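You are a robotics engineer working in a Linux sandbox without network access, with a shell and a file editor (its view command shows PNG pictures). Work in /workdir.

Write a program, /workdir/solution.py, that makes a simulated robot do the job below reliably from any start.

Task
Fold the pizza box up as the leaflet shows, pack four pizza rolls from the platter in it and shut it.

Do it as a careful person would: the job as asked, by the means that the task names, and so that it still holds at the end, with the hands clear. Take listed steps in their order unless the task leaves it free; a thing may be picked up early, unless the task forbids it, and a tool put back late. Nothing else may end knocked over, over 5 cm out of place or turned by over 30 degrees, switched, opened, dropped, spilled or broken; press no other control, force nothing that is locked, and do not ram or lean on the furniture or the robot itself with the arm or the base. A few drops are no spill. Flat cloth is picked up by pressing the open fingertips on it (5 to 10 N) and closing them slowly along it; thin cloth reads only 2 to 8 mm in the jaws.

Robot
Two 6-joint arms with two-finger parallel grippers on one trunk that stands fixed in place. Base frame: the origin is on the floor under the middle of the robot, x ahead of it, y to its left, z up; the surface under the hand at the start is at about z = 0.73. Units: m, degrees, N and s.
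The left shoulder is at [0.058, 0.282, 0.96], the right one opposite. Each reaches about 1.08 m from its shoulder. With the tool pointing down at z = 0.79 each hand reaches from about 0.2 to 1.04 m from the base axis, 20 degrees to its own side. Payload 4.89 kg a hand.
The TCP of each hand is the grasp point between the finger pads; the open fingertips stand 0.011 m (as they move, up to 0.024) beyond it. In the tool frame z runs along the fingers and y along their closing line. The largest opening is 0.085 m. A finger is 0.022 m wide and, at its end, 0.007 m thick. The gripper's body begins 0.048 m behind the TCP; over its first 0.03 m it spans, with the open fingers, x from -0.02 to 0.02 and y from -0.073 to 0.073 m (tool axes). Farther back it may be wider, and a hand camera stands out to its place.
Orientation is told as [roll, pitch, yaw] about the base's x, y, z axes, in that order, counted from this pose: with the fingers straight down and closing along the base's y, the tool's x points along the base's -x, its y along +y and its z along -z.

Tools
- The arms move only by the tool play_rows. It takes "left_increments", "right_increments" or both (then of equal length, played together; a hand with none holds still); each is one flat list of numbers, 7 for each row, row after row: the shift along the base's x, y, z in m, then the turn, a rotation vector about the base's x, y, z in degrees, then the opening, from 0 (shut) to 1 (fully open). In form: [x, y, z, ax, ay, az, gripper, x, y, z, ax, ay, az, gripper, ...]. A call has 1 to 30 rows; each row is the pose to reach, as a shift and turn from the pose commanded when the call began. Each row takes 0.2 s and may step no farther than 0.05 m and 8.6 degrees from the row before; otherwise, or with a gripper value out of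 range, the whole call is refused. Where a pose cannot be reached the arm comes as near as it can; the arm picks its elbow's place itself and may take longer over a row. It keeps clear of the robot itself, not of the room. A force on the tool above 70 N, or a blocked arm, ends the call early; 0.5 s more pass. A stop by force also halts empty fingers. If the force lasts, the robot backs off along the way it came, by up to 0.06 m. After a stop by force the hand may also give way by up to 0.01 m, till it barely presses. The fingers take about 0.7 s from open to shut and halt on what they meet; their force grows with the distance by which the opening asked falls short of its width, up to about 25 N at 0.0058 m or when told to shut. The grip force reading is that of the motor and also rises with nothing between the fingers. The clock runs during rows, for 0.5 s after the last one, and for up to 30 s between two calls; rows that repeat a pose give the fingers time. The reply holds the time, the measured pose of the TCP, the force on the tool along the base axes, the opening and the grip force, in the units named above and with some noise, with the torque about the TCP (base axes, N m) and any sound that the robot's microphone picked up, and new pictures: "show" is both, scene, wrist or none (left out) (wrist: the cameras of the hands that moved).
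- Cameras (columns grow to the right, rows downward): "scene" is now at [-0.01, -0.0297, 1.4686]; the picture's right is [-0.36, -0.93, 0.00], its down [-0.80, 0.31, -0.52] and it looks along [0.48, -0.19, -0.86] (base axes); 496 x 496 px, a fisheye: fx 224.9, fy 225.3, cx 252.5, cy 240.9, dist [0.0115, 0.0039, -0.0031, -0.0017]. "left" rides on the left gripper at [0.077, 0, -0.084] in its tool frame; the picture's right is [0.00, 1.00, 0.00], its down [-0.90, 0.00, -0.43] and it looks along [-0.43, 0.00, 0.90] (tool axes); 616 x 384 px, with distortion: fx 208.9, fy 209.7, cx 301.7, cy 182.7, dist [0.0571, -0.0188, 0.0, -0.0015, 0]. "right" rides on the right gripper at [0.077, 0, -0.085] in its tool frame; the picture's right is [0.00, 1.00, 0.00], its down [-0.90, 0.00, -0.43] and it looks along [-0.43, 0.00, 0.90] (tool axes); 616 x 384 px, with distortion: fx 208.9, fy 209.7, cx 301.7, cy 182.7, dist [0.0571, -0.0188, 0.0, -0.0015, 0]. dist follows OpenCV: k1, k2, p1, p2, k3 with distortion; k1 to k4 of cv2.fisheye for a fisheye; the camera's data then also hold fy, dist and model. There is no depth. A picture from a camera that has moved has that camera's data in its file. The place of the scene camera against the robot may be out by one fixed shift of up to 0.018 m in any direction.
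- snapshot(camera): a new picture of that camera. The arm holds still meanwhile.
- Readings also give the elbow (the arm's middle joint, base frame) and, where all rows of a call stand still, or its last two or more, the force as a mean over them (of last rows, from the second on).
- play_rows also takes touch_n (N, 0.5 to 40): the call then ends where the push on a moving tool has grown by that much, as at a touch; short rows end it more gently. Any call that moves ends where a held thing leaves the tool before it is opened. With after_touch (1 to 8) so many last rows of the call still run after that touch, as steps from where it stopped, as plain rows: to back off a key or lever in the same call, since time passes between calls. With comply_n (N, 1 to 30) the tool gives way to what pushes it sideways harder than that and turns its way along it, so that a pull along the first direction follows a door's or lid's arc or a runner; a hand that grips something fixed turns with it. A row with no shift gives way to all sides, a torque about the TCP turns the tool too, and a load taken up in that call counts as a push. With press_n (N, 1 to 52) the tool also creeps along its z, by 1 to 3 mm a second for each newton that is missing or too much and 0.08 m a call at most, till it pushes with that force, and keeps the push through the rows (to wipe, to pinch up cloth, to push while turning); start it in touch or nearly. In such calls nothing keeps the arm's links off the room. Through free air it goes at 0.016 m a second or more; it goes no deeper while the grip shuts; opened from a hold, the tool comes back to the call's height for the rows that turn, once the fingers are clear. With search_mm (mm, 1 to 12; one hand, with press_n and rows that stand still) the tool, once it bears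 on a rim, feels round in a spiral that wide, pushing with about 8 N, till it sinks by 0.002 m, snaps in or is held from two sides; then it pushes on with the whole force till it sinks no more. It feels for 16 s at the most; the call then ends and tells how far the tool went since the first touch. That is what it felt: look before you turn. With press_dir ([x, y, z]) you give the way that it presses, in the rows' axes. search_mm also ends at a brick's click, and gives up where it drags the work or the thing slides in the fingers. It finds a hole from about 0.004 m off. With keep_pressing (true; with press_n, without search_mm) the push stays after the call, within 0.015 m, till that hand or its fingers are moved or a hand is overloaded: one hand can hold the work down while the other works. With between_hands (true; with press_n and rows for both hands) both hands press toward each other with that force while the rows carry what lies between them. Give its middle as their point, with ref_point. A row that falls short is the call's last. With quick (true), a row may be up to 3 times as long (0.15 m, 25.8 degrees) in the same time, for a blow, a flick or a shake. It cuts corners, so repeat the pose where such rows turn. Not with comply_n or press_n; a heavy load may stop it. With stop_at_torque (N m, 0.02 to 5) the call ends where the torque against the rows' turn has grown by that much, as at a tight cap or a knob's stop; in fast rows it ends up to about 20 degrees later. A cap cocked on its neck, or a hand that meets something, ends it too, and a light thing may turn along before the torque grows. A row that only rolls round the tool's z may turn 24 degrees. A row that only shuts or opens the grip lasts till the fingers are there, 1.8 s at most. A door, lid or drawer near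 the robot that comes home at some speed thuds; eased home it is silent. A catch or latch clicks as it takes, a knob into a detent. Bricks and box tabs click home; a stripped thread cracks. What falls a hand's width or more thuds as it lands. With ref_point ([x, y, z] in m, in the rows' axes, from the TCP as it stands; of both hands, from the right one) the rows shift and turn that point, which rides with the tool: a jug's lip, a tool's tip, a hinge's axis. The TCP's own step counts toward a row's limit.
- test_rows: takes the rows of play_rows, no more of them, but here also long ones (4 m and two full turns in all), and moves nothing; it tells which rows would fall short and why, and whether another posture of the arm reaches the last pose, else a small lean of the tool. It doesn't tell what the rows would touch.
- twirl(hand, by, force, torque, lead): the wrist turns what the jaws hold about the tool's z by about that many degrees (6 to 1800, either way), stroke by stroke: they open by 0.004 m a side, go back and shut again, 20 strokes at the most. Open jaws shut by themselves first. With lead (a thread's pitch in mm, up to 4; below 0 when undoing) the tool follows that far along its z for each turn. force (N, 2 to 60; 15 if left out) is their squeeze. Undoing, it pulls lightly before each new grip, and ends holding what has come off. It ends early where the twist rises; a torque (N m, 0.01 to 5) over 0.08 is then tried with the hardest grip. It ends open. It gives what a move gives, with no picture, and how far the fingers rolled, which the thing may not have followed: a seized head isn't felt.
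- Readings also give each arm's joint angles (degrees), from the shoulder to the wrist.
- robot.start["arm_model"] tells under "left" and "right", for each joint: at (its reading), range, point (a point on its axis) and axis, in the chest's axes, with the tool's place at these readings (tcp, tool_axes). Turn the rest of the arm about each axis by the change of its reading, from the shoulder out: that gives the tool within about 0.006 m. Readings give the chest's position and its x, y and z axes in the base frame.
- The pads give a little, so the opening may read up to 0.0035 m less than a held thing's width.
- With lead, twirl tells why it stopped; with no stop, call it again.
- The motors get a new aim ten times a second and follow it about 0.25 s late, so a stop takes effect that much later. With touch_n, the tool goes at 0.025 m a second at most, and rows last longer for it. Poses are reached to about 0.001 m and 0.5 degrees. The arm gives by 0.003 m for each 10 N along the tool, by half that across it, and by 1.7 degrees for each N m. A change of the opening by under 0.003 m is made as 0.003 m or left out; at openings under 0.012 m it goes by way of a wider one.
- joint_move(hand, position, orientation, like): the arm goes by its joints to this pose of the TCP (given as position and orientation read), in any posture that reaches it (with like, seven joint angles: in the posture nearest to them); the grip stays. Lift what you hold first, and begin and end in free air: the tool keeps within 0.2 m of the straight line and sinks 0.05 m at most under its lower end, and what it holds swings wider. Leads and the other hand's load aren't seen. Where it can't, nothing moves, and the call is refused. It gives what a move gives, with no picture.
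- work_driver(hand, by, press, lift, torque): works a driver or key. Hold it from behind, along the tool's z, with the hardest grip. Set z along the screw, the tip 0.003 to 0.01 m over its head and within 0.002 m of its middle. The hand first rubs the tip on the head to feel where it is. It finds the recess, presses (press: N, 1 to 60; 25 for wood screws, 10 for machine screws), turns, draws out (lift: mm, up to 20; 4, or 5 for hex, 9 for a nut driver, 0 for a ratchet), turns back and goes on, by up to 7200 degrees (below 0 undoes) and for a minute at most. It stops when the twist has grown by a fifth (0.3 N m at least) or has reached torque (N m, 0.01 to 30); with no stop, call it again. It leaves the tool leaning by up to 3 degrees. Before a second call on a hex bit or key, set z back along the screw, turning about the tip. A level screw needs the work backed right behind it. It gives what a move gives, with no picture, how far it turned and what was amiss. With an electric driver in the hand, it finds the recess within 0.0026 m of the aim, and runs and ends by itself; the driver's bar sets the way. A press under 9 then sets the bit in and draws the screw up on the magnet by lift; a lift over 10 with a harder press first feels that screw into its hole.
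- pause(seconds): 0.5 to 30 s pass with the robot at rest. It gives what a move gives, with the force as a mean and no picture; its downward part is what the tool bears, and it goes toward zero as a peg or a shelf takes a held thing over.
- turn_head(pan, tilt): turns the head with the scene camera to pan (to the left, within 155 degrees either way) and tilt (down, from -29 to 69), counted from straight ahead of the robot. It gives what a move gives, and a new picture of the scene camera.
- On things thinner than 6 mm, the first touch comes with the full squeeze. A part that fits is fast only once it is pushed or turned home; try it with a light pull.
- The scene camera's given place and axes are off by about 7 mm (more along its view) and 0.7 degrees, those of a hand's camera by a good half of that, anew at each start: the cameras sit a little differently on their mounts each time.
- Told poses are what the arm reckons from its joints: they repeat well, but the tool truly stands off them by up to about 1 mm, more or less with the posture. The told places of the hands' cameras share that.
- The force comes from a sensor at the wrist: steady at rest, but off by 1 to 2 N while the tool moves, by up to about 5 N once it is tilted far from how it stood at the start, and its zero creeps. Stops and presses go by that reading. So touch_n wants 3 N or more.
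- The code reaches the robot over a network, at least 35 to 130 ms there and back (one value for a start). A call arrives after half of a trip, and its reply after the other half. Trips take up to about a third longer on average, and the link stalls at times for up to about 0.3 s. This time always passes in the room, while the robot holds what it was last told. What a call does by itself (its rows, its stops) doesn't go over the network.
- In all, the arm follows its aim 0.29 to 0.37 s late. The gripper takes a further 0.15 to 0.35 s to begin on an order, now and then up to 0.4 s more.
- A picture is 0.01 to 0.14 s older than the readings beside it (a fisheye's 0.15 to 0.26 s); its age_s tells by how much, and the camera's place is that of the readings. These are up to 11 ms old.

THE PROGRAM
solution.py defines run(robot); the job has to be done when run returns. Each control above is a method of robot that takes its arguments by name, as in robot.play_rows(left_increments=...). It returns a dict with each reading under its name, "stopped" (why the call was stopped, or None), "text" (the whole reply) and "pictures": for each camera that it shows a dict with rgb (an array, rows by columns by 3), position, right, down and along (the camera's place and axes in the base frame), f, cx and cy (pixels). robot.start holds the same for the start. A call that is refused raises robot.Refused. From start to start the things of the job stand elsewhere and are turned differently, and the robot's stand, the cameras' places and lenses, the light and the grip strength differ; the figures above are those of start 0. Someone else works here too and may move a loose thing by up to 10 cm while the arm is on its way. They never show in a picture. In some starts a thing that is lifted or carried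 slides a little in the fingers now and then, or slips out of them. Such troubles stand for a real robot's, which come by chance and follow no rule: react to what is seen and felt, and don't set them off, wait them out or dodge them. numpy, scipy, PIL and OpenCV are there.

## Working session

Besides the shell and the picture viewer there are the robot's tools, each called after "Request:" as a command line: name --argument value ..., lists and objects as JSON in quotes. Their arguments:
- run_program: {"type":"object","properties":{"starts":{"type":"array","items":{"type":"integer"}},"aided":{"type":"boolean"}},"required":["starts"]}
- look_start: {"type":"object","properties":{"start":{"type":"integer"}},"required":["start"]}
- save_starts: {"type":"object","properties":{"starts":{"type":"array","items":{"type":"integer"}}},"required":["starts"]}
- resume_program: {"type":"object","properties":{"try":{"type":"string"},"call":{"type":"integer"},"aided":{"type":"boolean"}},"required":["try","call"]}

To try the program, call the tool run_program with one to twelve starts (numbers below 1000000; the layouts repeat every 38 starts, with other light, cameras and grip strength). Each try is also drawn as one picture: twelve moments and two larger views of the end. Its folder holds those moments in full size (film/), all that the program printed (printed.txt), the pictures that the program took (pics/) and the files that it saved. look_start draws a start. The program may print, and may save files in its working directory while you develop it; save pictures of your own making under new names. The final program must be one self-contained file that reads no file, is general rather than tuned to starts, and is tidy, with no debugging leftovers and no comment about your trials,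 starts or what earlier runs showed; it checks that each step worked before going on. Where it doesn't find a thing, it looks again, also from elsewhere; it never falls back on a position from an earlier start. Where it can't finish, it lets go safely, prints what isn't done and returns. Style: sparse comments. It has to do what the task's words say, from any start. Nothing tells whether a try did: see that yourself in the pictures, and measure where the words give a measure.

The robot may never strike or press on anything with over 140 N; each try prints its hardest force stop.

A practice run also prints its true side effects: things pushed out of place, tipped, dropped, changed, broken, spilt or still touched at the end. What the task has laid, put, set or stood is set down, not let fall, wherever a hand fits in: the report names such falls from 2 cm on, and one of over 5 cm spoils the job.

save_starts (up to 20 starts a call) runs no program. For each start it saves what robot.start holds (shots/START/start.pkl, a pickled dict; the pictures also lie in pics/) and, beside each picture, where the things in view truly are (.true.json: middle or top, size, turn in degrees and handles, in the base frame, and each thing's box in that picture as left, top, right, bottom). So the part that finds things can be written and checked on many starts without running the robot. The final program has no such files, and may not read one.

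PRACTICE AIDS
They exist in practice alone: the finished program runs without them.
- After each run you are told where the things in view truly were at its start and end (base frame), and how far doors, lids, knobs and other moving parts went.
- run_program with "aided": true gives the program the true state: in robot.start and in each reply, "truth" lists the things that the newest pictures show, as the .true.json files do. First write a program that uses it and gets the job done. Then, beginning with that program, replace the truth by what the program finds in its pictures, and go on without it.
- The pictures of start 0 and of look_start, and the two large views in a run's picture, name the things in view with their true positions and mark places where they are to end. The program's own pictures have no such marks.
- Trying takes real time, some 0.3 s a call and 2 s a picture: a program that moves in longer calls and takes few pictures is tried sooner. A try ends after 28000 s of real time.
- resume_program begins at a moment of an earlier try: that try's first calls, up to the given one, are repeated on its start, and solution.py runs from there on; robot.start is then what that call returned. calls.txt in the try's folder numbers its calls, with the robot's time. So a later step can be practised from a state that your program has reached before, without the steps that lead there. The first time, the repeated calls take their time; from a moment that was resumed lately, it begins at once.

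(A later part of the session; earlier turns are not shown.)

```bash
cd /workdir && cat src/e_bench.py src/z_dev.py build.sh rep.sh
```

```text
# ---------------------------------------------------------------- working on the box

HOVER, ABOVE_LID, ABOVE_LEAFLET = 0.12, 0.27, 0.31
FINGER_HALF = 0.011
HOLD_FORCE, SIDE_STIFFNESS = 40, 2400
END = {LEFT: -1, RIGHT: 1}
OTHER = {LEFT: RIGHT, RIGHT: LEFT}


def fingertip(box, point, axes, gap, pad=0 * X, edge=0 * X):
    """The pose that puts the fingertips at a box-frame point; pad picks a finger and edge a corner, by direction."""
    spot = [FINGER_HALF * np.sign(axes[:, 0] @ edge), gap / 2 * np.sign(axes[:, 1] @ pad), finger_length(gap)]
    return Pose(place(box.pose, point - axes @ spot), turn(Z, box.pose[2]) @ axes, gap)


class Crease:
    """Poses of a hand whose jaws close across a crease that lies on the table."""

    def __init__(self, box, camera, outward, point):
        self.box, self.camera, self.outward, self.origin = box, camera, outward, np.array([*point, 0.0])

    def pose(self, lean, out, up, gap=0.05, pad=1):
        axes = tool(self.camera, self.outward[:2], lean)
        return fingertip(self.box, self.origin + out * self.outward + up * Z, axes, gap, pad * self.outward)

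    def abreast(self, y):
        """The same crease, worked on as near to this y as it runs."""
        return Crease(self.box, self.camera, self.outward, (self.origin[0], y if self.outward[0] else self.origin[1]))

    def behind(self, angle, radius, lean):
        """The tip of the outer pad against the outer face of a panel that stands at this angle."""
        half = CARD / 2
        return self.pose(lean, radius * cos(angle) + half * sin(angle), half + radius * sin(angle) - half * cos(angle))


class Bench:
    """The hands, the cameras and what is known of the box."""

    def __init__(self, robot):
        self.robot, self.hands = robot, Hands(robot)
        self.cameras = {name: Camera(name, robot.start['pictures'][name]) for name in ('scene', *HANDS)}
        self.box = self.ground = self.holder = None
        self.views, self.unsure, self.tolerance, self.attempt = [], set(), 5.0, 0

    def view(self, name):
        return View(self.cameras[name], self.robot.snapshot(camera=name)['pictures'][name])

    def look(self, leeway=0.04):
        """Find the box afresh, and the panels that are being worked on; returns how far it has moved."""
        self.views = [self.view(hand) for hand in HANDS]
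        box = track(self.views, self.box, self.unsure, self.tolerance)
        if box is None:
            raise Setback('the box is not seen clearly')
        moved, self.box = box.distance(self.box.pose), box
        if moved > leeway:
            raise Setback('the box has moved')
        return moved

    def look_again(self):
        """Find the box from high above, from other places if need be."""
        for middle, apart, height in ((0.05, 0.13, ABOVE_LID), (0.0, 0.12, 0.19), (0.03, 0.2, ABOVE_LEAFLET)):
            height = max(height, self.clearance())
            goals = {hand: self.lookout(hand, middle + END[hand] * apart, height).opened(0.015) for hand in HANDS}
            with contextlib.suppress(Setback):
                self.hands.travel({hand: self.hands.within_reach(hand, goals[hand]) for hand in HANDS}, height)
                return self.look(leeway=np.inf)
        raise Setback('the box is not found')

    def angle(self, name):
        return self.box.angles[name]

    def stands(self, name, least):
        """Whether the last look has shown a panel, by its own edges, folded by this angle at least."""
        found, seen = agreement(self.views, self.box, [name], self.tolerance)
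        return self.angle(name) >= least and found > max(2, 0.4 * seen)

    def expect(self, angles):
        self.box = self.box.changed(angles)
        self.unsure |= set(angles) - {'top', 'inner', 'lid'}

    def lookout(self, hand, y=None, height=HOVER):
        """A pose over the hand's own end of the box, from which its camera sees along the box."""
        y = END[hand] * 0.11 if y is None else y
        return fingertip(self.box, (0, y, height), tool(CAMERA_SIDE[hand], (0, END[hand]), 10), 0.05)

    def clearance(self):
        """A height at which the fingertips pass over all of the box."""
        return max(HOVER, 0.03 + self.box.corners()[:, 2].max())

    def travel(self, goals):
        self.hands.travel(goals, self.clearance())

    def hold(self, hand, y, worker_y=None, worker=True, lean=20):
        """Press the box on the table with one hand, which keeps pressing while the other works."""
        if self.holder == (hand, y):
            return
        self.let_go()

        def pose(height):
            return fingertip(self.box, (0, y, height), tool(CAMERA_SIDE[hand], (0, END[hand]), lean), 0.04)

        worker_y = y - END[hand] * 0.17 if worker_y is None else worker_y
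        for _ in range(3):
            aside = {OTHER[hand]: self.lookout(OTHER[hand], worker_y, self.clearance())} if worker else {}
            self.travel({hand: pose(0.09), **aside})
            if self.look() < 0.01:
                break
        self.hands.move({hand: [pose(0.06), pose(0.0115)]}, STEADY)
        self.holder = hand, y
        if y > HALF_Y:
            # the creased back wall tips the base up a little while the lid is held flat
            self.box = self.box.changed({'back': 0, 'lid': 0})
            self.expect({'base': 5})
        self.press(0 * X)
        if self.hands.force(hand)[2] < 0.5 * HOLD_FORCE or worker and self.look() > 0.012:
            raise Setback('the box is not held down')

    def press(self, shift):
        hand = self.holder[0]
        self.hands.move({hand: [self.hands.aim[hand].shifted(shift)]}, rest=2,
                        press_n=HOLD_FORCE, press_dir=[0, 0, -1], keep_pressing=True)

    def brace(self, outward):
        """Load the holding hand against a push that is to come, which the table alone would not bear."""
        excess = (self.hands.force(self.holder[0]) + 6.5 * outward) * [1, 1, 0]
        self.press(np.clip(excess / SIDE_STIFFNESS, -0.007, 0.007))

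    def let_go(self):
        if self.holder:
            hand, self.holder = self.holder[0], None
            self.hands.sync(hand)
            self.hands.move({hand: [self.hands.aim[hand].shifted(0.04 * Z)]}, STEADY, rest=1)
            self.hands.sync(hand)
            if self.angle('base'):
                self.box = self.box.changed({'base': 0, 'back': 5})
                self.unsure.discard('base')

    def prise(self, hand, crease, length, push=13.5, top=50, follow=0.5, ease=0.0):
        """Lift a flat panel: press a pad against its cut edge, swing it up and let it spring back."""
        hands, beside = self.hands, length + 0.007
        outward = turn(Z, self.box.pose[2]) @ crease.outward
        self.travel({hand: crease.pose(4, beside, 0.065)})
        self.brace(outward)
        hands.move({hand: [crease.pose(4, beside, 0.007)]}, STEADY, rest=1)
        idle = hands.force(hand)
        probe = crease.pose(4, beside, -0.0025)
        hands.move({hand: [probe]}, SLOW, rest=1)
        floor = 0.0
        if hands.force(hand)[2] - idle[2] > 2:
            floor = hands.measured(hand).position[2] - probe.position[2] - 0.0021
        if floor > 0.0025:
            raise Setback('a finger landed on the card instead of beside it')
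        radius, low = length - 0.006, floor - 0.0012
        hands.move({hand: [crease.pose(4, beside, low), crease.pose(4, radius, low)]}, 0.003, rest=1)
        felt = (hands.force(hand) - idle) @ outward
        if felt < 3:
            raise Setback('the finger missed the edge of the card')
        radius -= np.clip((push + self.attempt - felt) / 1700, -0.002, 0.005)
        angles = np.arange(0, top + 1, 5)
        swing = [crease.pose(4 + follow * a, r * cos(a), np.interp(a, [0, 15], [low, floor]) + (r + 0.002) * sin(a))
                 for a, r in zip(angles, radius + np.interp(angles, [10, 30], [0, ease]))]
        hands.move({hand: swing[:1] * 2 + swing}, STEADY, rest=1)
        lifted = (hands.force(hand) - idle) @ outward > 3
        hands.move({hand: [crease.pose(4 + follow * top, length + 0.008, 0.75 * length * sin(top) + 0.006)]}, STEADY)
        if not lifted:
            raise Setback('the card slipped off the finger')

    def bend(self, hand, crease, length, start, end, dwell, least_lean=5):
        """Get the outer finger under a raised panel, carry it round and keep it there while the crease sets."""
        angles = np.linspace(max(20, start - 15), end, 14)
        leans = np.clip(90 - angles, least_lean, 33)
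        out, up = length * cos(start) + 0.007, np.clip(length * sin(start) - 0.012, 0.0055, 0.028)
        if self.hands.aim[hand].tip()[2] > TABLE + 0.09:
            self.travel({hand: crease.pose(leans[0], out, 0.07)})
        path = [crease.pose(leans[0], out, up)] + [crease.behind(a, length - 0.014, k) for a, k in zip(angles, leans)]
        self.hands.move({hand: path}, STEADY, rest=1)
        self.hands.wait(dwell)

    def fold(self, hand, name, crease, length, end, dwell, also=()):
        """Fold a panel well past its place, so that it stays up when it springs back."""
        start = self.angle(name)
        self.unsure.add(name)
        if start < 9:
            # nearly in line with the holding hand, or the push would turn the box
            self.prise(hand, crease.abreast(self.holder[1] + 0.035), length)
            start = 13
        self.expect({name: 0.55 * end, **dict(also)})
        self.bend(hand, crease, length, start, end, dwell)
        out = length * cos(0.42 * end) + 0.006
        back = [crease.behind(a, length - 0.014, 5) for a in np.linspace(end, 0.5 * end, 5)]
        self.hands.move({hand: back + [crease.pose(5, out, 0.036), crease.pose(5, out, 0.08)]}, 0.03)
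        self.inspect(hand, crease.origin[1] + 0.03)

    def inspect(self, hand, y):
        """Look from above, at each attempt from a little elsewhere, so that the hand's shadow falls differently."""
        self.travel({hand: self.lookout(hand, y + END[hand] * 0.012 * self.attempt)})
        self.look()

    def withdraw(self):
        """Open both hands and take them clear above the box, the one that holds it last."""
        hands = self.hands
        for hand in sorted(HANDS, key=lambda hand: bool(self.holder) and hand == self.holder[0]):
            with contextlib.suppress(Setback, self.robot.Refused):
                if self.holder and hand == self.holder[0]:
                    self.let_go()
                hands.sync(hand)
                if hands.aim[hand].gap < 0.06:
                    hands.grip(hand, min(OPEN, max(0.04, hands.measured(hand).gap + 0.012)))
                if hands.aim[hand].tip()[2] < TABLE + ABOVE_LID:
                    hands.back_off(hand, 0.08)


# ---------------------------------------------------------------- DEV HARNESS
import pickle, time, os, traceback
import builtins
LOG = open('log.txt', 'w')
def print(*a, **k):
    builtins.print(*a, **{'file': LOG, 'flush': True, **k})
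np.set_printoptions(precision=4, suppress=True, linewidth=200)
TN = {'back wall': 'back', 'left back ear': ('ear', -1, 1), 'right back ear': ('ear', 1, 1), 'left front ear': ('ear', -1, -1),
      'right front ear': ('ear', 1, -1), 'lid': 'lid', 'left lid wing': ('wing', -1), 'right lid wing': ('wing', 1),
      'left side': ('side', -1), 'right side': ('side', 1), 'lid flap': 'flap', 'inner wall': 'inner', 'wall top': 'top', 'front wall': 'front'}
SHORT = dict(zip([*TN.values(), 'base'], 'BW LBE RBE LFE RFE LID LW RW LS RS FL IW WT FW TILT'.split()))


class Spy:
    def __init__(s, robot, calls):
        s.r, s.start, s.Refused, s.calls, s.T, s.pics, s.rolls, s.t = robot, robot.start, robot.Refused, calls, {}, [], [], 0
        s.log = open('moves.txt', 'w'); s.bench = None; s.path = []; s.seen = {}; s.note(robot.start)

    def note(s, r):
        s.t = r.get('t', s.t)
        if r.get('pictures'):
            s.pics += list(r['pictures'].items())
            for x in r.get('truth') or []:
                if x['name'] == 'pizza roll':
                    s.rolls = [q for q in s.rolls if np.hypot(*np.subtract(q['centre'][:2], x['centre'][:2])) > .03] + [x]
                else:
                    s.T[x['name']] = dict(x, t=s.t)

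    def __getattr__(s, name):
        def call(**k):
            peek = name == 'play_rows' and peeking()
            if peek: k['show'] = 'wrist'
            r = getattr(s.r, name)(**k); s.calls += 1; s.note(r)
            if name == 'play_rows' and s.bench and s.bench.box:
                s.path.append((s.calls, s.bench.box.pose.copy(), {h: (s.bench.hands.aim[h].position, s.bench.hands.aim[h].axes) for h in HANDS}, k))
            if name != 'snapshot' and s.bench and s.bench.box:
                B = turn(Z, s.bench.box.pose[2]); o = place(s.bench.box.pose, [0, 0, 0]); f = lambda v: '(' + ' '.join('%.1f' % x for x in v) + ')'
                who = [fr.name for fr in traceback.extract_stack() if fr.name not in ('call', 'move', 'perform', 'run', '<module>', '_run_code', '_run_module_code', 'run_path', '_run_module_as_main')][-2:]
                a = '#%d t%.0f %s' % (s.calls, r['t'], '.'.join(who))
                for h in HANDS:
                    R = Rotation.from_euler('xyz', r[h + '_orientation'], degrees=True).as_matrix() @ tool(180)
                    tip = Pose(r[h + '_position'], R, min(OPEN, r[h + '_finger_gap'])).tip()
                    a += ' %s%s F%s g%.1f' % (h[0].upper(), f(B.T @ (tip - o) * 1000), f(B.T @ r[h + '_wrist_force']), r[h + '_finger_gap'] * 1000) + (' f%.1f' % r[h + '_finger_force'] if h == LEFT else '')
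                ex = [l[:110] for l in r['text'].split('\n') if 'heard' in l or 'short by' in l]
                if r.get('stopped'): ex.append(r['stopped'][:90])
                if peek and s.truebox():
                    tb = s.truebox(); e = B.T @ [*(tb.pose - s.bench.box.pose)[:2], 0] * 1000
                    a += ' box(%.0f %.0f %.0f)' % (e[0], e[1], wrap(tb.pose[2] - s.bench.box.pose[2])) + ''.join(' %s=%.0f' % (SHORT[n], tb.angles[n]) for n in SHORT if abs(tb.angles[n] - s.seen.get(n, 0)) > 1)
                    s.seen.update({n: v for n, v in tb.angles.items() if abs(v - s.seen.get(n, 0)) > 1})
                print(a, *ex, file=s.log, flush=True)
                ex = [x for x in ex if 'held thing' not in x]
                if ex: print('   #%d' % s.calls, '.'.join(who), *ex)
            return r
        return call

    def truebox(s):
        if 'pizza box' not in s.T: return None
        T = s.T; b = T['pizza box']; yaw = b['yaw']
        K = {'back wall': (0, .0915), 'front wall': (0, -.0915), 'left side': (-.0865, 0), 'right side': (.0865, 0), 'lid': (0, .1425), 'lid flap': (0, .3155)}
        A = [(0, 0)]; Bq = [b['centre'][:2]]
        for k, v in K.items():
            x = T.get('pizza box ' + k)
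            if x and abs(x['pivot'][2] - .7315) < .002 and abs(x['t'] - b['t']) < 1.5: A.append(v); Bq.append(x['pivot'][:2])
        A = np.array(A, float); Bq = np.array(Bq)
        if len(A) > 2:
            a = (A - A.mean(0)) @ [1, 1j]; c = (Bq - Bq.mean(0)) @ [1, 1j]
            yaw += np.clip(wrap(np.degrees(np.angle((c * a.conj()).sum())) - yaw), -.5, .5)
        o = (Bq - A @ turn(Z, yaw)[:2, :2].T).mean(0)
        box = Box((*o, yaw)).changed({v: T['pizza box ' + k]['now'] for k, v in TN.items() if 'pizza box ' + k in T})
        box.fresh = [v for k, v in TN.items() if 'pizza box ' + k in T and abs(T['pizza box ' + k]['t'] - s.t) < .9]
        if b.get('tilt'): box.angles['base'] = b['tilt']; box.angles['back'] -= b['tilt']
        return box


def peeking():
    names = [fr.name for fr in traceback.extract_stack()]
    return any(n in PEEK for n in names) and not any(n in names for n in ('travel', 'hold', 'let_go'))


_move = Hands.move
def move(s, *a, **k):
    global ROWS_PER_CALL
    ROWS_PER_CALL = PEEK_ROWS if peeking() else 30
    return _move(s, *a, **k)
Hands.move = move


_track = track
def track(views, box, names=(), tolerance=1.5):
    k = dict(tolerance=tolerance); names = list(names)
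    spy = SPY[0]; t0 = time.time(); got = _track(views, box, names, **k); true = spy.truebox()
    who = [fr.name for fr in traceback.extract_stack() if fr.name not in ('track', 'look', 'perform', 'run', '<module>')][-1]
    pickle.dump(dict(pics=[(v.name, v.picture, spy.bench.cameras[v.name].mount.copy(), spy.bench.cameras[v.name].tint) for v in views], prior=vars(box),
                     names=names, true=true and vars(true), who=who, k=k), open('look%03d.pkl' % spy.calls, 'wb'))
    a = '  #%d t%.0f %s' % (spy.calls, spy.t, who); bad = got is None
    if got: a += ' %d/%d' % agreement(views, got, **k)
    else: a += ' LOST'
    if got and true:
        e = turn(Z, true.pose[2]).T @ [*(got.pose - true.pose)[:2], 0] * 1000
        a += ' err %.1f %.1f %.1f' % (e[0], e[1], wrap(got.pose[2] - true.pose[2])); bad = np.abs(e).max() > 4
        bad |= any(abs(got.angles[n] - true.angles[n]) > 10 for n in names if n in true.fresh)
    if got and not true: a += ' %s' % got.pose + ''.join(' %s=%.0f' % (SHORT[n], got.angles[n]) for n in names)
    if true:
        ref = got or box
        a += ''.join(' %s=%.0f/%.0f' % (SHORT[n], ref.angles[n], true.angles[n]) for n in SHORT if (n in names or abs(ref.angles[n] - true.angles[n]) > 4) and n in true.fresh + ['base'])
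    print(a + (' BAD' if bad else ''), '%.1fs' % (time.time() - t0))
    if bad and true and CHEAT and spy.bench.tolerance < 3:
        true.pose[2] = box.pose[2] + wrap(true.pose[2] - box.pose[2])
        true = Box(true.pose, box.changed({n: true.angles[n] for n in true.fresh + ['base'] if abs(true.angles[n] - box.angles[n]) > 2}).angles)
        return true
    return got


_find_rolls = find_rolls
def find_rolls(view, middle, *a):
    spy = SPY[0]; got = _find_rolls(view, middle, *a); true = np.array([x['centre'][:2] for x in spy.rolls] or [[9, 9]])
    who = [fr.name for fr in traceback.extract_stack()][-2]
    c = spy.bench.cameras[view.name]
    pickle.dump(dict(pics=[(view.name, view.picture, c.mount.copy(), c.tint)], prior=vars(spy.bench.box), middle=middle, true=None, rolls=true, who=who), open('roll%03d.pkl' % spy.calls, 'wb'))
    print('  #%d t%.0f %s' % (spy.calls, spy.t, who), *['(%.0f %.0f)e%.0f' % (*in_box_frame(spy.bench.box, g) * 1000, min(99, np.linalg.norm(true - g, axis=1).min() * 1000)) for g in got])
    return got


SPY = [None]
def run(robot):
    state = pickle.load(open(RESUME, 'rb')) if RESUME else None
    spy = SPY[0] = Spy(robot, state['calls'] if state else 0)
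    if state:
        bench = Bench.__new__(Bench); bench.robot = spy; bench.unsure = set(); bench.views = []; bench.tolerance = 2.0; bench.attempt = 0
        robot.start['arm_model'] = state.get('model') or pickle.load(open('/workdir/shots/25/start.pkl', 'rb'))['arm_model']; bench.hands = Hands(spy)
        mk = lambda C, d: (lambda o: (o.__dict__.update(d), o)[1])(C.__new__(C))
        bench.__dict__.update(state['plain']); bench.tolerance = 2.0
        bench.hands.arms = {h: mk(Arm, d) for h, d in state['arms'].items()}; bench.cameras = {h: mk(Camera, d) for h, d in state['cameras'].items()}
        bench.box = mk(Box, state['box']); bench.ground = mk(Ground, state['ground']); bench.hands.aim = {h: mk(Pose, d) for h, d in state['aim'].items()}
        spy.T = state['T']
    else:
        bench = Bench(spy)
    spy.bench = bench
    global ATTEMPTS
    if ONCE: ATTEMPTS = 1
    for index, step in enumerate(STEPS):
        if state and index < state['index'] or ONLY and index not in ONLY: continue
        if ONLY and step[1]: step = step[0], FOLDING, *step[2:]
        if index:
            pickle.dump(dict(index=index, calls=spy.calls, model=robot.start['arm_model'], arms={h: vars(a) for h, a in bench.hands.arms.items()}, cameras={h: vars(a) for h, a in bench.cameras.items()},
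                             box=vars(bench.box), ground=vars(bench.ground), aim={h: vars(a) for h, a in bench.hands.aim.items()}, T=spy.T,
                             plain={k: v for k, v in vars(bench).items() if k not in ('robot', 'hands', 'arms', 'cameras', 'box', 'ground', 'views')}), open('state%02d.pkl' % index, 'wb'))
        pickle.dump(spy.path, open('path.pkl', 'wb'))
        if index >= UNTIL and index: return
        print('[%d] #%d t%.0f %s' % (index, spy.calls, spy.t, step[0]), bench.box.pose.round(3) if bench.box else '')
        if not perform(bench, *step):
            print('Not done:', step[0]); builtins.print('Not done:', step[0]); return
    pickle.dump(spy.path, open('path.pkl', 'wb')); print('ALL DONE #%d t%.0f' % (spy.calls, spy.t)); builtins.print('ALL DONE')
#!/bin/bash
# [PEEK=fn,fn ROWS=5 ONCE=1] build.sh final | build.sh dev [until] [cheat] [runNo stage]
cd /workdir
cat src/[a-y]_*.py > solution.py
if [ "$1" = dev ]; then
  R=None; if [ -n "$4" ]; then R="'$(ls -d /workdir/runs/$4_* | grep "start${S}" | head -1)/state$(printf %02d $5).pkl'"; python3 -c "
import pickle;print('resume',$R,'call',pickle.load(open($R,'rb'))['calls'])"; fi
  printf "\nUNTIL, CHEAT, RESUME, PEEK, PEEK_ROWS, ONCE, ONLY = ${2:-99}, ${3:-0}, $R, '$PEEK'.split(','), ${ROWS:-30}, ${ONCE:-0}, [$ONLY]\n" >> solution.py
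  cat src/z_dev.py >> solution.py
fi
python3 -m py_compile solution.py && wc -l solution.py
#!/bin/bash
# rep.sh RUN: troubles per start (repeats merged)
for d in /workdir/runs/$1_*; do echo "== $(basename $d) $(grep '^\[' $d/log.txt | tail -1 | cut -c1-70)"; grep -E 'BAD|^[a-zA-Z]|^   #' $d/log.txt | grep -vE 'survey|slide_blank [0-9]|slide_to_workplace [0-9]|put_roll stopped.*changed by|click' | sed -E 's/stopped in row ([0-9]+).*as much as was asked.*/touch \1/; s/out of reach, approached as far as the arm can: row [0-9]+//' | cut -c1-${2:-150} | awk '{k=$0; gsub(/#[0-9]+/,"",k); if(c[k]++<2) print}'; done
```

```bash
cd /workdir && cat src/a_model.py src/c_plan.py
```

```text
"""Fold a flat pizza box as its leaflet shows, pack four pizza rolls into it and shut it.

The box frame lies on the table under the middle of the base, with y toward the lid. The left hand
works on the front half of the box and the right hand on the back half; one holds while the other folds.
"""
import contextlib
import itertools
import re

import cv2
import numpy as np
from scipy.spatial.transform import Rotation

LEFT, RIGHT = 'left', 'right'
TABLE = 0.73
CARD = 0.003
HALF_X, HALF_Y = 0.0865, 0.0915
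WALL = 0.051
EAR_Y = 0.088
LID_X, LID_LENGTH = 0.082, 0.173
LID_REACH = WALL + LID_LENGTH
LID_END = HALF_Y + LID_REACH
WING, FLAP = 0.043, 0.0425
FRONT_END = 0.1995
ROLL_RADIUS, ROLL_FOOT, ROLL_HEIGHT = 0.027, 0.004, 0.022
SHADE, LIT = 1, 2
X, Y, Z = np.eye(3)


class Setback(Exception):
    """A step did not work out, but may be tried again."""


def sin(degrees):
    return np.sin(np.radians(degrees))


def cos(degrees):
    return np.cos(np.radians(degrees))


def wrap(degrees):
    return (degrees + 180) % 360 - 180


def unit(v):
    return v / (np.linalg.norm(v, axis=-1, keepdims=True) + 1e-12)


def turn(axis, degrees):
    return Rotation.from_rotvec(np.multiply.outer(np.radians(degrees), axis)).as_matrix()


def grid(*axes):
    return np.stack(np.meshgrid(*axes, indexing='ij'), -1).reshape(-1, len(axes))


def span(reach, step):
    count = int(round(reach / step))
    return np.arange(-count, count + 1) * step


def place(pose, points):
    """Box-frame points in the base frame, for one pose (x, y, yaw) or an array of them."""
    pose, points = np.asarray(pose, float), np.asarray(points, float)
    x, y, yaw = (pose[..., i].reshape(pose.shape[:-1] + (1,) * (points.ndim - 1)) for i in range(3))
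    c, s = cos(yaw), sin(yaw)
    u, v, w = points[..., 0], points[..., 1], points[..., 2]
    return np.stack(np.broadcast_arrays(x + c * u - s * v, y + s * u + c * v, TABLE + w), -1)


# ---------------------------------------------------------------- the box

class Panel:
    """A convex piece of card, given where it lies in the flat blank."""

    def __init__(self, parent, hinge, outward, outline):
        self.parent = parent
        self.pivot = np.array([*np.multiply(outward, hinge), CARD / 2])
        self.axis = np.cross([*outward, 0.0], Z)
        outline = np.array(outline, np.float32)
        corners = outline[cv2.convexHull(outline, returnPoints=False)[:, 0]].astype(float)
        self.corners = np.c_[corners, np.zeros(len(corners))]
        sides = np.roll(self.corners, -1, 0) - self.corners
        normals = np.cross(unit(sides), Z)
        self.normals = np.vstack([normals, Z, -Z])
        self.offsets = np.r_[(normals * self.corners).sum(1), CARD, 0.0]
        self.beyond = self.corners + sides / 2 + normals * 0.001 + Z * CARD / 2
        self.white = np.ones(len(self.normals), bool)
        counts = (np.linalg.norm(sides, axis=1) / 0.006).astype(int)
        side = np.repeat(np.arange(len(sides)), counts)
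        along = np.concatenate([(np.arange(n) + 1.0) / (n + 1) for n in counts])
        self.rim = self.corners[side] + sides[side] * along[:, None]
        self.rim_normals = normals[side]
        face = self.corners.mean(0) + grid(span(0.1, 0.008), span(0.1, 0.008), [CARD / 2])
        self.face = face[self.holds(face)]

    def holds(self, points):
        return (points @ self.normals.T <= self.offsets).all(1)


def lay_out_blank():
    def band(near, far, near_half, far_half=None):
        return [(s * half, y) for s in (-1, 1) for half, y in ((near_half, near), (far_half or near_half, far))]

    def mirrored(points, sx, sy=1):
        return [(sx * x, sy * y) for x, y in points]

    panels = {
        'base': Panel(None, -HALF_Y, (0, -1), band(-HALF_Y, HALF_Y, HALF_X)),
        'front': Panel('base', HALF_Y, (0, -1), band(-HALF_Y, -0.1427, HALF_X, 0.088)),
        'top': Panel('front', 0.1427, (0, -1), band(-0.1427, -0.1495, 0.084)),
        'inner': Panel('top', 0.1495, (0, -1), band(-0.1495, -FRONT_END, 0.084, 0.081)),
        'back': Panel(None, HALF_Y, (0, 1), band(HALF_Y, HALF_Y + WALL, 0.086)),
        'lid': Panel('back', HALF_Y + WALL, (0, 1), band(HALF_Y + WALL, LID_END, LID_X)),
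        'flap': Panel('lid', LID_END, (0, 1), band(LID_END, LID_END + FLAP, 0.077, 0.066)),
    }
    side = [(HALF_X, -EAR_Y), (HALF_X + WALL, -EAR_Y), (HALF_X + WALL, EAR_Y), (HALF_X, EAR_Y)]
    wing = [(LID_X, 0.147), (0.093, 0.152), (0.106, 0.163), (0.116, 0.177), (0.125, 0.196), (0.125, 0.292),
            (LID_X, 0.309)]
    tab = [(0.03, -FRONT_END), (0.063, -FRONT_END), (0.062, -0.2025), (0.031, -0.2025)]
    for sx in (-1, 1):
        panels['side', sx] = Panel('base', HALF_X, (sx, 0), mirrored(side, sx))
        panels['wing', sx] = Panel('lid', LID_X, (sx, 0), mirrored(wing, sx))
        panels['tab', sx] = Panel('inner', FRONT_END, (0, -1), mirrored(tab, sx))
        for sy, end in ((-1, 0.149), (1, 0.1468)):
            ear = [(0.09, EAR_Y), (0.1357, EAR_Y), (0.1357, end - 0.017), (0.126, end), (0.09, end)]
            panels['ear', sx, sy] = Panel(('side', sx), EAR_Y, (0, sy), mirrored(ear, sx, sy))
    for panel in panels.values():
        panel.white[:-2] = np.any([other.holds(panel.beyond) for other in panels.values()], 0)
    return panels


PANELS = lay_out_blank()
WINGS = [('wing', sx) for sx in (-1, 1)]
EARS = [('ear', sx, sy) for sx in (-1, 1) for sy in (-1, 1)]
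LATCHED = {'front': 90.0, 'top': 80.0, 'inner': 99.0, ('side', -1): 89.8, ('side', 1): 89.8,
           ('ear', -1, -1): 90.0, ('ear', 1, -1): 90.0}


def carried_by(name):
    """The panel and all that hangs on it."""
    return [name] + [n for child, panel in PANELS.items() if panel.parent == name for n in carried_by(child)]


class Box:
    """Pose (x, y, yaw) and the fold angle of each panel; base and back wall count from the table."""

    def __init__(self, pose, angles=None):
        self.pose = np.array(pose, float)
        self.angles = dict(angles or dict.fromkeys(PANELS, 0.0))

    def changed(self, angles):
        return Box(self.pose, {**self.angles, **angles})

    def latched(self):
        return all(self.angles[name] == angle for name, angle in LATCHED.items())

    def springy(self):
        """The panels that have been bent and that nothing holds."""
        held = LATCHED if self.latched() else ()
        return [name for name, angle in self.angles.items() if angle and name not in held]

    def frames(self):
        """Rotation and shift that take each panel from the flat blank to the base frame."""
        frames, flat = {}, (turn(Z, self.pose[2]), np.array([*self.pose[:2], TABLE]))
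        for name, panel in PANELS.items():
            rotation, shift = frames.get(panel.parent, flat)
            folded = rotation @ turn(panel.axis, self.angles[name])
            frames[name] = folded, shift + (rotation - folded) @ panel.pivot
        return frames

    def point(self, name, point):
        """Box-frame place of a point of the flat blank that rides on a panel."""
        rotation, shift = Box((0, 0, 0), self.angles).frames()[name]
        return np.asarray(point, float) @ rotation.T + shift - Z * TABLE

    def corners(self):
        frames = Box((0, 0, 0), self.angles).frames().items()
        return np.vstack([PANELS[name].corners @ turned.T + shift for name, (turned, shift) in frames]) - Z * TABLE

    def distance(self, pose):
        """How far the box would have to move to come to another pose."""
        ends = [(0, -0.2, 0), (0, 0.25, 0)]
        return np.linalg.norm(place(pose, ends) - place(self.pose, ends), axis=1).max()


def in_box_frame(box, points):
    return (points - box.pose[:2]) @ turn(Z, box.pose[2])[:2, :2]


def cast(frames, origin, rays):
    """Distance to the card along each ray, and how it looks there: a white face is LIT or in the SHADE."""
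    depth, light = np.full(len(rays), np.inf), np.zeros(len(rays), int)
    for name, (rotation, shift) in frames.items():
        panel = PANELS[name]
        normals = panel.normals @ rotation.T
        slope = normals @ rays.T + 1e-12
        reach = (panel.offsets + normals @ (shift - origin))[:, None] / slope
        entries = np.where(slope < 0, reach, -np.inf)
        entry = entries.max(0)
        hit = (entry > 0) & (entry < depth) & (entry < np.where(slope > 0, reach, np.inf).min(0))
        looks = panel.white * np.where(normals[:, 2] > 0.45, LIT, SHADE)
        depth[hit], light[hit] = entry[hit], looks[entries[:, hit].argmax(0)]
    return depth, light


# ---------------------------------------------------------------- tool poses and reach

class Pose:
    """Place and axes of a TCP in the base frame, with the opening of the jaws."""

    def __init__(self, position, axes, gap):
        self.position, self.axes, self.gap = np.asarray(position, float), axes, gap

    def shifted(self, by):
        return Pose(self.position + by, self.axes, self.gap)

    def opened(self, gap):
        return Pose(self.position, self.axes, gap)

    def tip(self):
        return self.position + self.axes[:, 2] * finger_length(self.gap)


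def finger_length(gap):
    """How far the fingertips stand beyond the TCP; they swing forward as the jaws shut."""
    return np.sqrt(0.0567 ** 2 - (gap / 2 - 0.0055) ** 2) - 0.0325


def tool(camera, toward=(0, 0), lean=0.0):
    """Axes of a tool that points down, its camera on the side given by an angle, its top leaning toward (x, y)."""
    return turn(np.cross(Z, [*toward, 0.0]), lean) @ turn(Z, camera) @ np.diag([1.0, -1.0, -1.0])


class Arm:
    """Kinematics of an elbow-up arm, enough to tell how comfortably it reaches a pose."""

    def __init__(self, start, hand):
        model = start['arm_model'][hand]
        points, axes = np.array(model['point']), np.array(model['axis'])
        self.base = points[0] + start['chest position']
        self.offset = (points[0] - points[5]) @ axes[1]
        self.wrist = np.linalg.norm(points[6] - points[5]) / np.sqrt(2)
        self.hand = (model['tcp'] - points[5]) @ np.array(model['tool_axes'])[2]
        self.length = sum(np.linalg.norm(np.cross(points[j] - points[i], axes[1])) for i, j in ((1, 3), (3, 4)))

    def posture(self, position, axes):
        """Distance from shoulder to wrist, and the roll of the last joint."""
        along = axes[..., 2]
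        centre = position - self.hand * along - self.base
        radius = np.maximum(np.hypot(centre[..., 0], centre[..., 1]), abs(self.offset))
        heading = np.arctan2(centre[..., 1], centre[..., 0]) + np.arcsin(self.offset / radius)
        ahead = np.stack([np.cos(heading), np.sin(heading), 0 * heading], -1)
        link = unit(np.cross(along, np.cross(Z, ahead)))
        wrist = centre - self.wrist * link
        roll = np.degrees(np.arctan2((link * axes[..., 1]).sum(-1), -(link * axes[..., 0]).sum(-1)))
        return np.hypot((wrist * ahead).sum(-1), wrist[..., 2]), roll

    def margin(self, position, axes):
        """How far (m) the arm is from its full stretch, from the trunk and from the stop of its wrist."""
        stretch, roll = self.posture(position, axes)
        radius = np.linalg.norm((position - self.hand * axes[..., 2] - self.base)[..., :2], axis=-1)
        limits = self.length - 0.004 - stretch, radius - 0.295, position[..., 0] - 0.26, (170 - np.abs(roll)) / 300
        return np.min(np.broadcast_arrays(*limits), 0)


# ---------------------------------------------------------------- where to work

def patches(mask, least):
    """The convex hulls of the sizeable patches of a mask."""
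    mask = cv2.morphologyEx(mask.astype(np.uint8), cv2.MORPH_OPEN, np.ones((3, 3), np.uint8))
    contours = cv2.findContours(mask, cv2.RETR_EXTERNAL, cv2.CHAIN_APPROX_SIMPLE)[0]
    return [cv2.convexHull(c) for c in contours if cv2.contourArea(c) >= least]


def best_rectangle(gains):
    """Corners of the rectangle round the middle of a map that gathers the most gain."""
    size = len(gains)
    middle, best = size // 2, (-np.inf, None)
    for angle in np.arange(0, 90, 1.0):
        warp = cv2.getRotationMatrix2D((middle, middle), angle, 1)
        turned = cv2.warpAffine(gains, warp, (size, size), borderValue=-1)
        limits = [(middle - 20, middle + 20)] * 2
        for axis in (0, 1, 0, 1):
            sums = np.cumsum(np.take(turned, range(*limits[1 - axis]), 1 - axis).sum(1 - axis))
            limits[axis] = sums[:middle].argmin(), middle + sums[middle:].argmax()
        gain = turned[slice(*limits[0]), slice(*limits[1])].sum()
        if gain > best[0]:
            corners = np.array([(limits[1][i], limits[0][j], 1) for i, j in ((0, 0), (0, 1), (1, 1), (1, 0))])
            best = gain, corners @ cv2.invertAffineTransform(warp).T
    return np.int32(np.rint(best[1]))


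class Ground:
    """Maps of the distance to the table's edge, to the platter and to the leaflet."""

    CELL, SIZE = 0.005, 300

    def __init__(self, views, box):
        self.corner = box.pose[:2] - self.CELL * self.SIZE / 2
        cells = grid(np.arange(self.SIZE), np.arange(self.SIZE)).reshape(self.SIZE, self.SIZE, 2)[..., ::-1]
        points = np.dstack([self.corner + cells * self.CELL, np.full(cells.shape[:2], TABLE)])
        wood, blue, pale, card, light = np.zeros((5, self.SIZE, self.SIZE), bool)
        for view in views:
            pixels, origin = view.project(points), view.camera()[0]
            rgb = view.sample(pixels, view.rgb)
            wood |= is_wood(rgb, view.level)
            light |= rgb.max(2) > 0.5 * view.level
            if view.name != 'scene':
                hit = np.isfinite(cast(box.frames(), origin, unit(points - origin).reshape(-1, 3))[0])
                hit = cv2.dilate(hit.reshape(wood.shape).astype(np.uint8), np.ones((5, 5), np.uint8)) > 0
                blue |= is_blue(rgb, view.level)
                pale |= (view.sample(pixels) > 0.55) & ~hit
                card |= hit
        gains = np.select([wood, card, light | blue], [1.0, 0.5, -0.1], -1.0)
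        gains *= np.exp(-((points[..., :2] - place(box.pose, [0, 0.07, 0])[:2]) ** 2).sum(2) / 0.4 ** 2)
        table = self.filled([best_rectangle(gains.astype(np.float32))])
        inland = cv2.erode(table, np.ones((5, 5), np.uint8)) > 0
        platter = self.filled(sorted(patches(blue & inland, 100), key=cv2.contourArea)[-1:])
        leaflet = self.filled(patches(pale & ~wood & inland & (platter == 0), 100))
        self.table = self.distance(table) - self.distance(1 - table)
        self.platter = self.distance(1 - platter) - self.distance(platter)
        self.leaflet = self.distance(1 - leaflet) - self.distance(leaflet)

    def filled(self, hulls):
        mask = np.zeros((self.SIZE, self.SIZE), np.uint8)
        for hull in hulls:
            cv2.fillConvexPoly(mask, hull, 1)
        return mask

    def distance(self, mask):
        return np.minimum(cv2.distanceTransform(mask, cv2.DIST_L2, 5) * self.CELL, 1.0)

    def at(self, field, points):
        cells = np.clip(np.rint((points[..., :2] - self.corner) / self.CELL), 0, self.SIZE - 1).astype(int)
        return field[cells[..., 1], cells[..., 0]]

    def lets_pass(self, box, goal):
        """Whether the box can be slid straight to a pose without coming at the platter or the leaflet."""
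        corners = place(np.linspace(box.pose, goal, 12), box.corners())
        room = np.minimum(self.at(self.platter, corners), self.at(self.leaflet, corners))
        return (room >= np.minimum(room[0] - 0.004, 0.012)).all()


class Stage:
    """What a part of the job needs, in the box frame: tool poses, and places that need table or free room."""

    def __init__(self, poses, borne, fingers, wrists, then=None):
        self.poses, self.then = poses, then
        self.borne, self.fingers, self.wrists = (np.c_[points, np.zeros(len(points))]
                                                 for points in (borne, fingers, wrists))

    def awkwardness(self, poses, ground, arms):
        """How badly each pose of the box lacks reach, table under it or room around it (m squared)."""
        def lack(field, points, wanted):
            return shortfall(ground.at(field, place(poses, points)), wanted)

        yaws = turn(Z, poses[:, 2])
        margins = np.stack([arms[hand].margin(place(poses, np.array(tip) - 0.02 * axes[:, 2]), yaws @ axes)
                            for hand, tip, axes in self.poses], -1)
        askew = np.abs(wrap(poses[:, 2] - easy_yaw(poses)))[:, None]
        return (8 * shortfall(margins, 0.015) + 0.1 * shortfall(margins, 0.05) + 2e-5 * shortfall(YAW_PLAY + 2, askew)
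                + lack(ground.table, self.borne, 0.015) + 0.01 * lack(ground.table, self.fingers, 0.0)
                + 2 * lack(ground.platter, self.fingers, 0.02) + 2 * lack(ground.leaflet, self.fingers, 0.04)
                + lack(ground.leaflet, self.wrists, 0.0) + 0.02 * lack(ground.leaflet, self.wrists, 0.04))


def shortfall(values, wanted):
    return (np.maximum(0, wanted - values) ** 2).sum(-1)


def easy_yaw(poses):
    """The turn of the box at which the two arms keep best clear of each other."""
    return 160 + 110 * poses[:, 1]


def both_sides(*points):
    return [(sx * x, y) for x, y in points for sx in (-1, 1)]


CAMERA_SIDE = {LEFT: -90, RIGHT: 90}
YAW_PLAY, WORTH_A_SLIDE = 12, 0.022 ** 2
SHUTTING = Stage(
    poses=[(LEFT, (0.1, -0.04, 0.1), tool(-90, (1, 0), 37)), (RIGHT, (-0.1, -0.04, 0.1), tool(90, (-1, 0), 37)),
           (LEFT, (-0.04, 0.04, 0.1), tool(-90)), (LEFT, (0, -0.12, 0.02), tool(-90, (0, -1), 25)),
           (RIGHT, (0, 0.3, 0.08), tool(0, (0, 1), 35))],
    borne=both_sides((0.1, -0.1), (0.1, 0.1)),
    fingers=both_sides((0.11, -0.11), (0.11, 0), (0.11, 0.11), (0.11, 0.25), (0, -0.14)),
    wrists=[(-0.26, -0.06), (-0.26, 0.045)])
CREASING = Stage(
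    poses=[(RIGHT, (0.12, 0.245, 0.02), tool(90, (1, 0), 33)), (RIGHT, (-0.12, 0.245, 0.02), tool(90, (-1, 0), 33)),
           (RIGHT, (0, 0.355, 0.02), tool(0, (0, 1), 33)), (LEFT, (0, 0.18, 0.09), tool(-90, (0, -1), 20))],
    borne=both_sides((0.1, -0.09), (0.1, 0.1), (0.08, 0.25), (0, 0.3)),
    fingers=both_sides((0.09, -0.095), (0, -0.095), (0.09, 0.05), (0.15, 0.2), (0.15, 0.29), (0.07, 0.37)),
    wrists=[(-0.26, 0.14), (-0.26, 0.25)], then=SHUTTING)
FOLDING = Stage(
    poses=[(LEFT, (0, -0.185, 0), tool(0, (0, -1), 25)), (LEFT, (0, -0.075, 0.06), tool(0, (0, -1), 40)),
           (LEFT, (-0.156, -0.13, 0.065), tool(-90, (1, 0), 9)), (LEFT, (0.137, -0.14, 0.02), tool(-90, (-1, 0), 6)),
           (RIGHT, (-0.13, 0.045, 0.02), tool(90, (-1, 0), 33)), (RIGHT, (0.13, 0.045, 0.02), tool(90, (1, 0), 33)),
           (RIGHT, (0.137, 0.14, 0.02), tool(90, (-1, 0), 6))],
    borne=both_sides((0.1, -0.1), (0.1, 0.1), (0, -0.19), (0, 0.2)),
    fingers=both_sides((0, -0.235), (0.085, -0.2), (0.137, -0.15), (0.15, -0.05), (0.17, 0.045), (0.137, 0.15),
                       (0.125, 0.29), (0.07, 0.36)),
    wrists=[(-0.26, -0.06), (-0.26, 0.045), (-0.26, 0.14), (-0.2, -0.2), (0, -0.3)], then=CREASING)


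def choose_workplace(box, stage, ground, arms):
    """The best pose to which the box can be slid straight; None if it is about as well placed as it is."""
    present = stage.awkwardness(box.pose[None], ground, arms)[0]
    if present < WORTH_A_SLIDE:
        return None
    poses = grid(np.arange(0.4, 0.75, 0.01), box.pose[1] + span(0.32, 0.01), span(YAW_PLAY, 3))
    poses[:, 2] = box.pose[2] + wrap(poses[:, 2] + easy_yaw(poses) - box.pose[2])
    costs = stage.awkwardness(poses, ground, arms)
    ranks, later = costs + 2e-4 * np.linalg.norm((poses - box.pose) * [1, 1, 0.004], axis=1), stage.then
    while later:
        ranks += 0.2 * np.minimum(later.awkwardness(poses, ground, arms), 3 * WORTH_A_SLIDE)
        later = later.then
    for best in np.argsort(ranks):
        if ground.lets_pass(box, poses[best]):
            worth = present - costs[best] > WORTH_A_SLIDE and box.distance(poses[best]) > 0.012
            return poses[best] if worth else None
```

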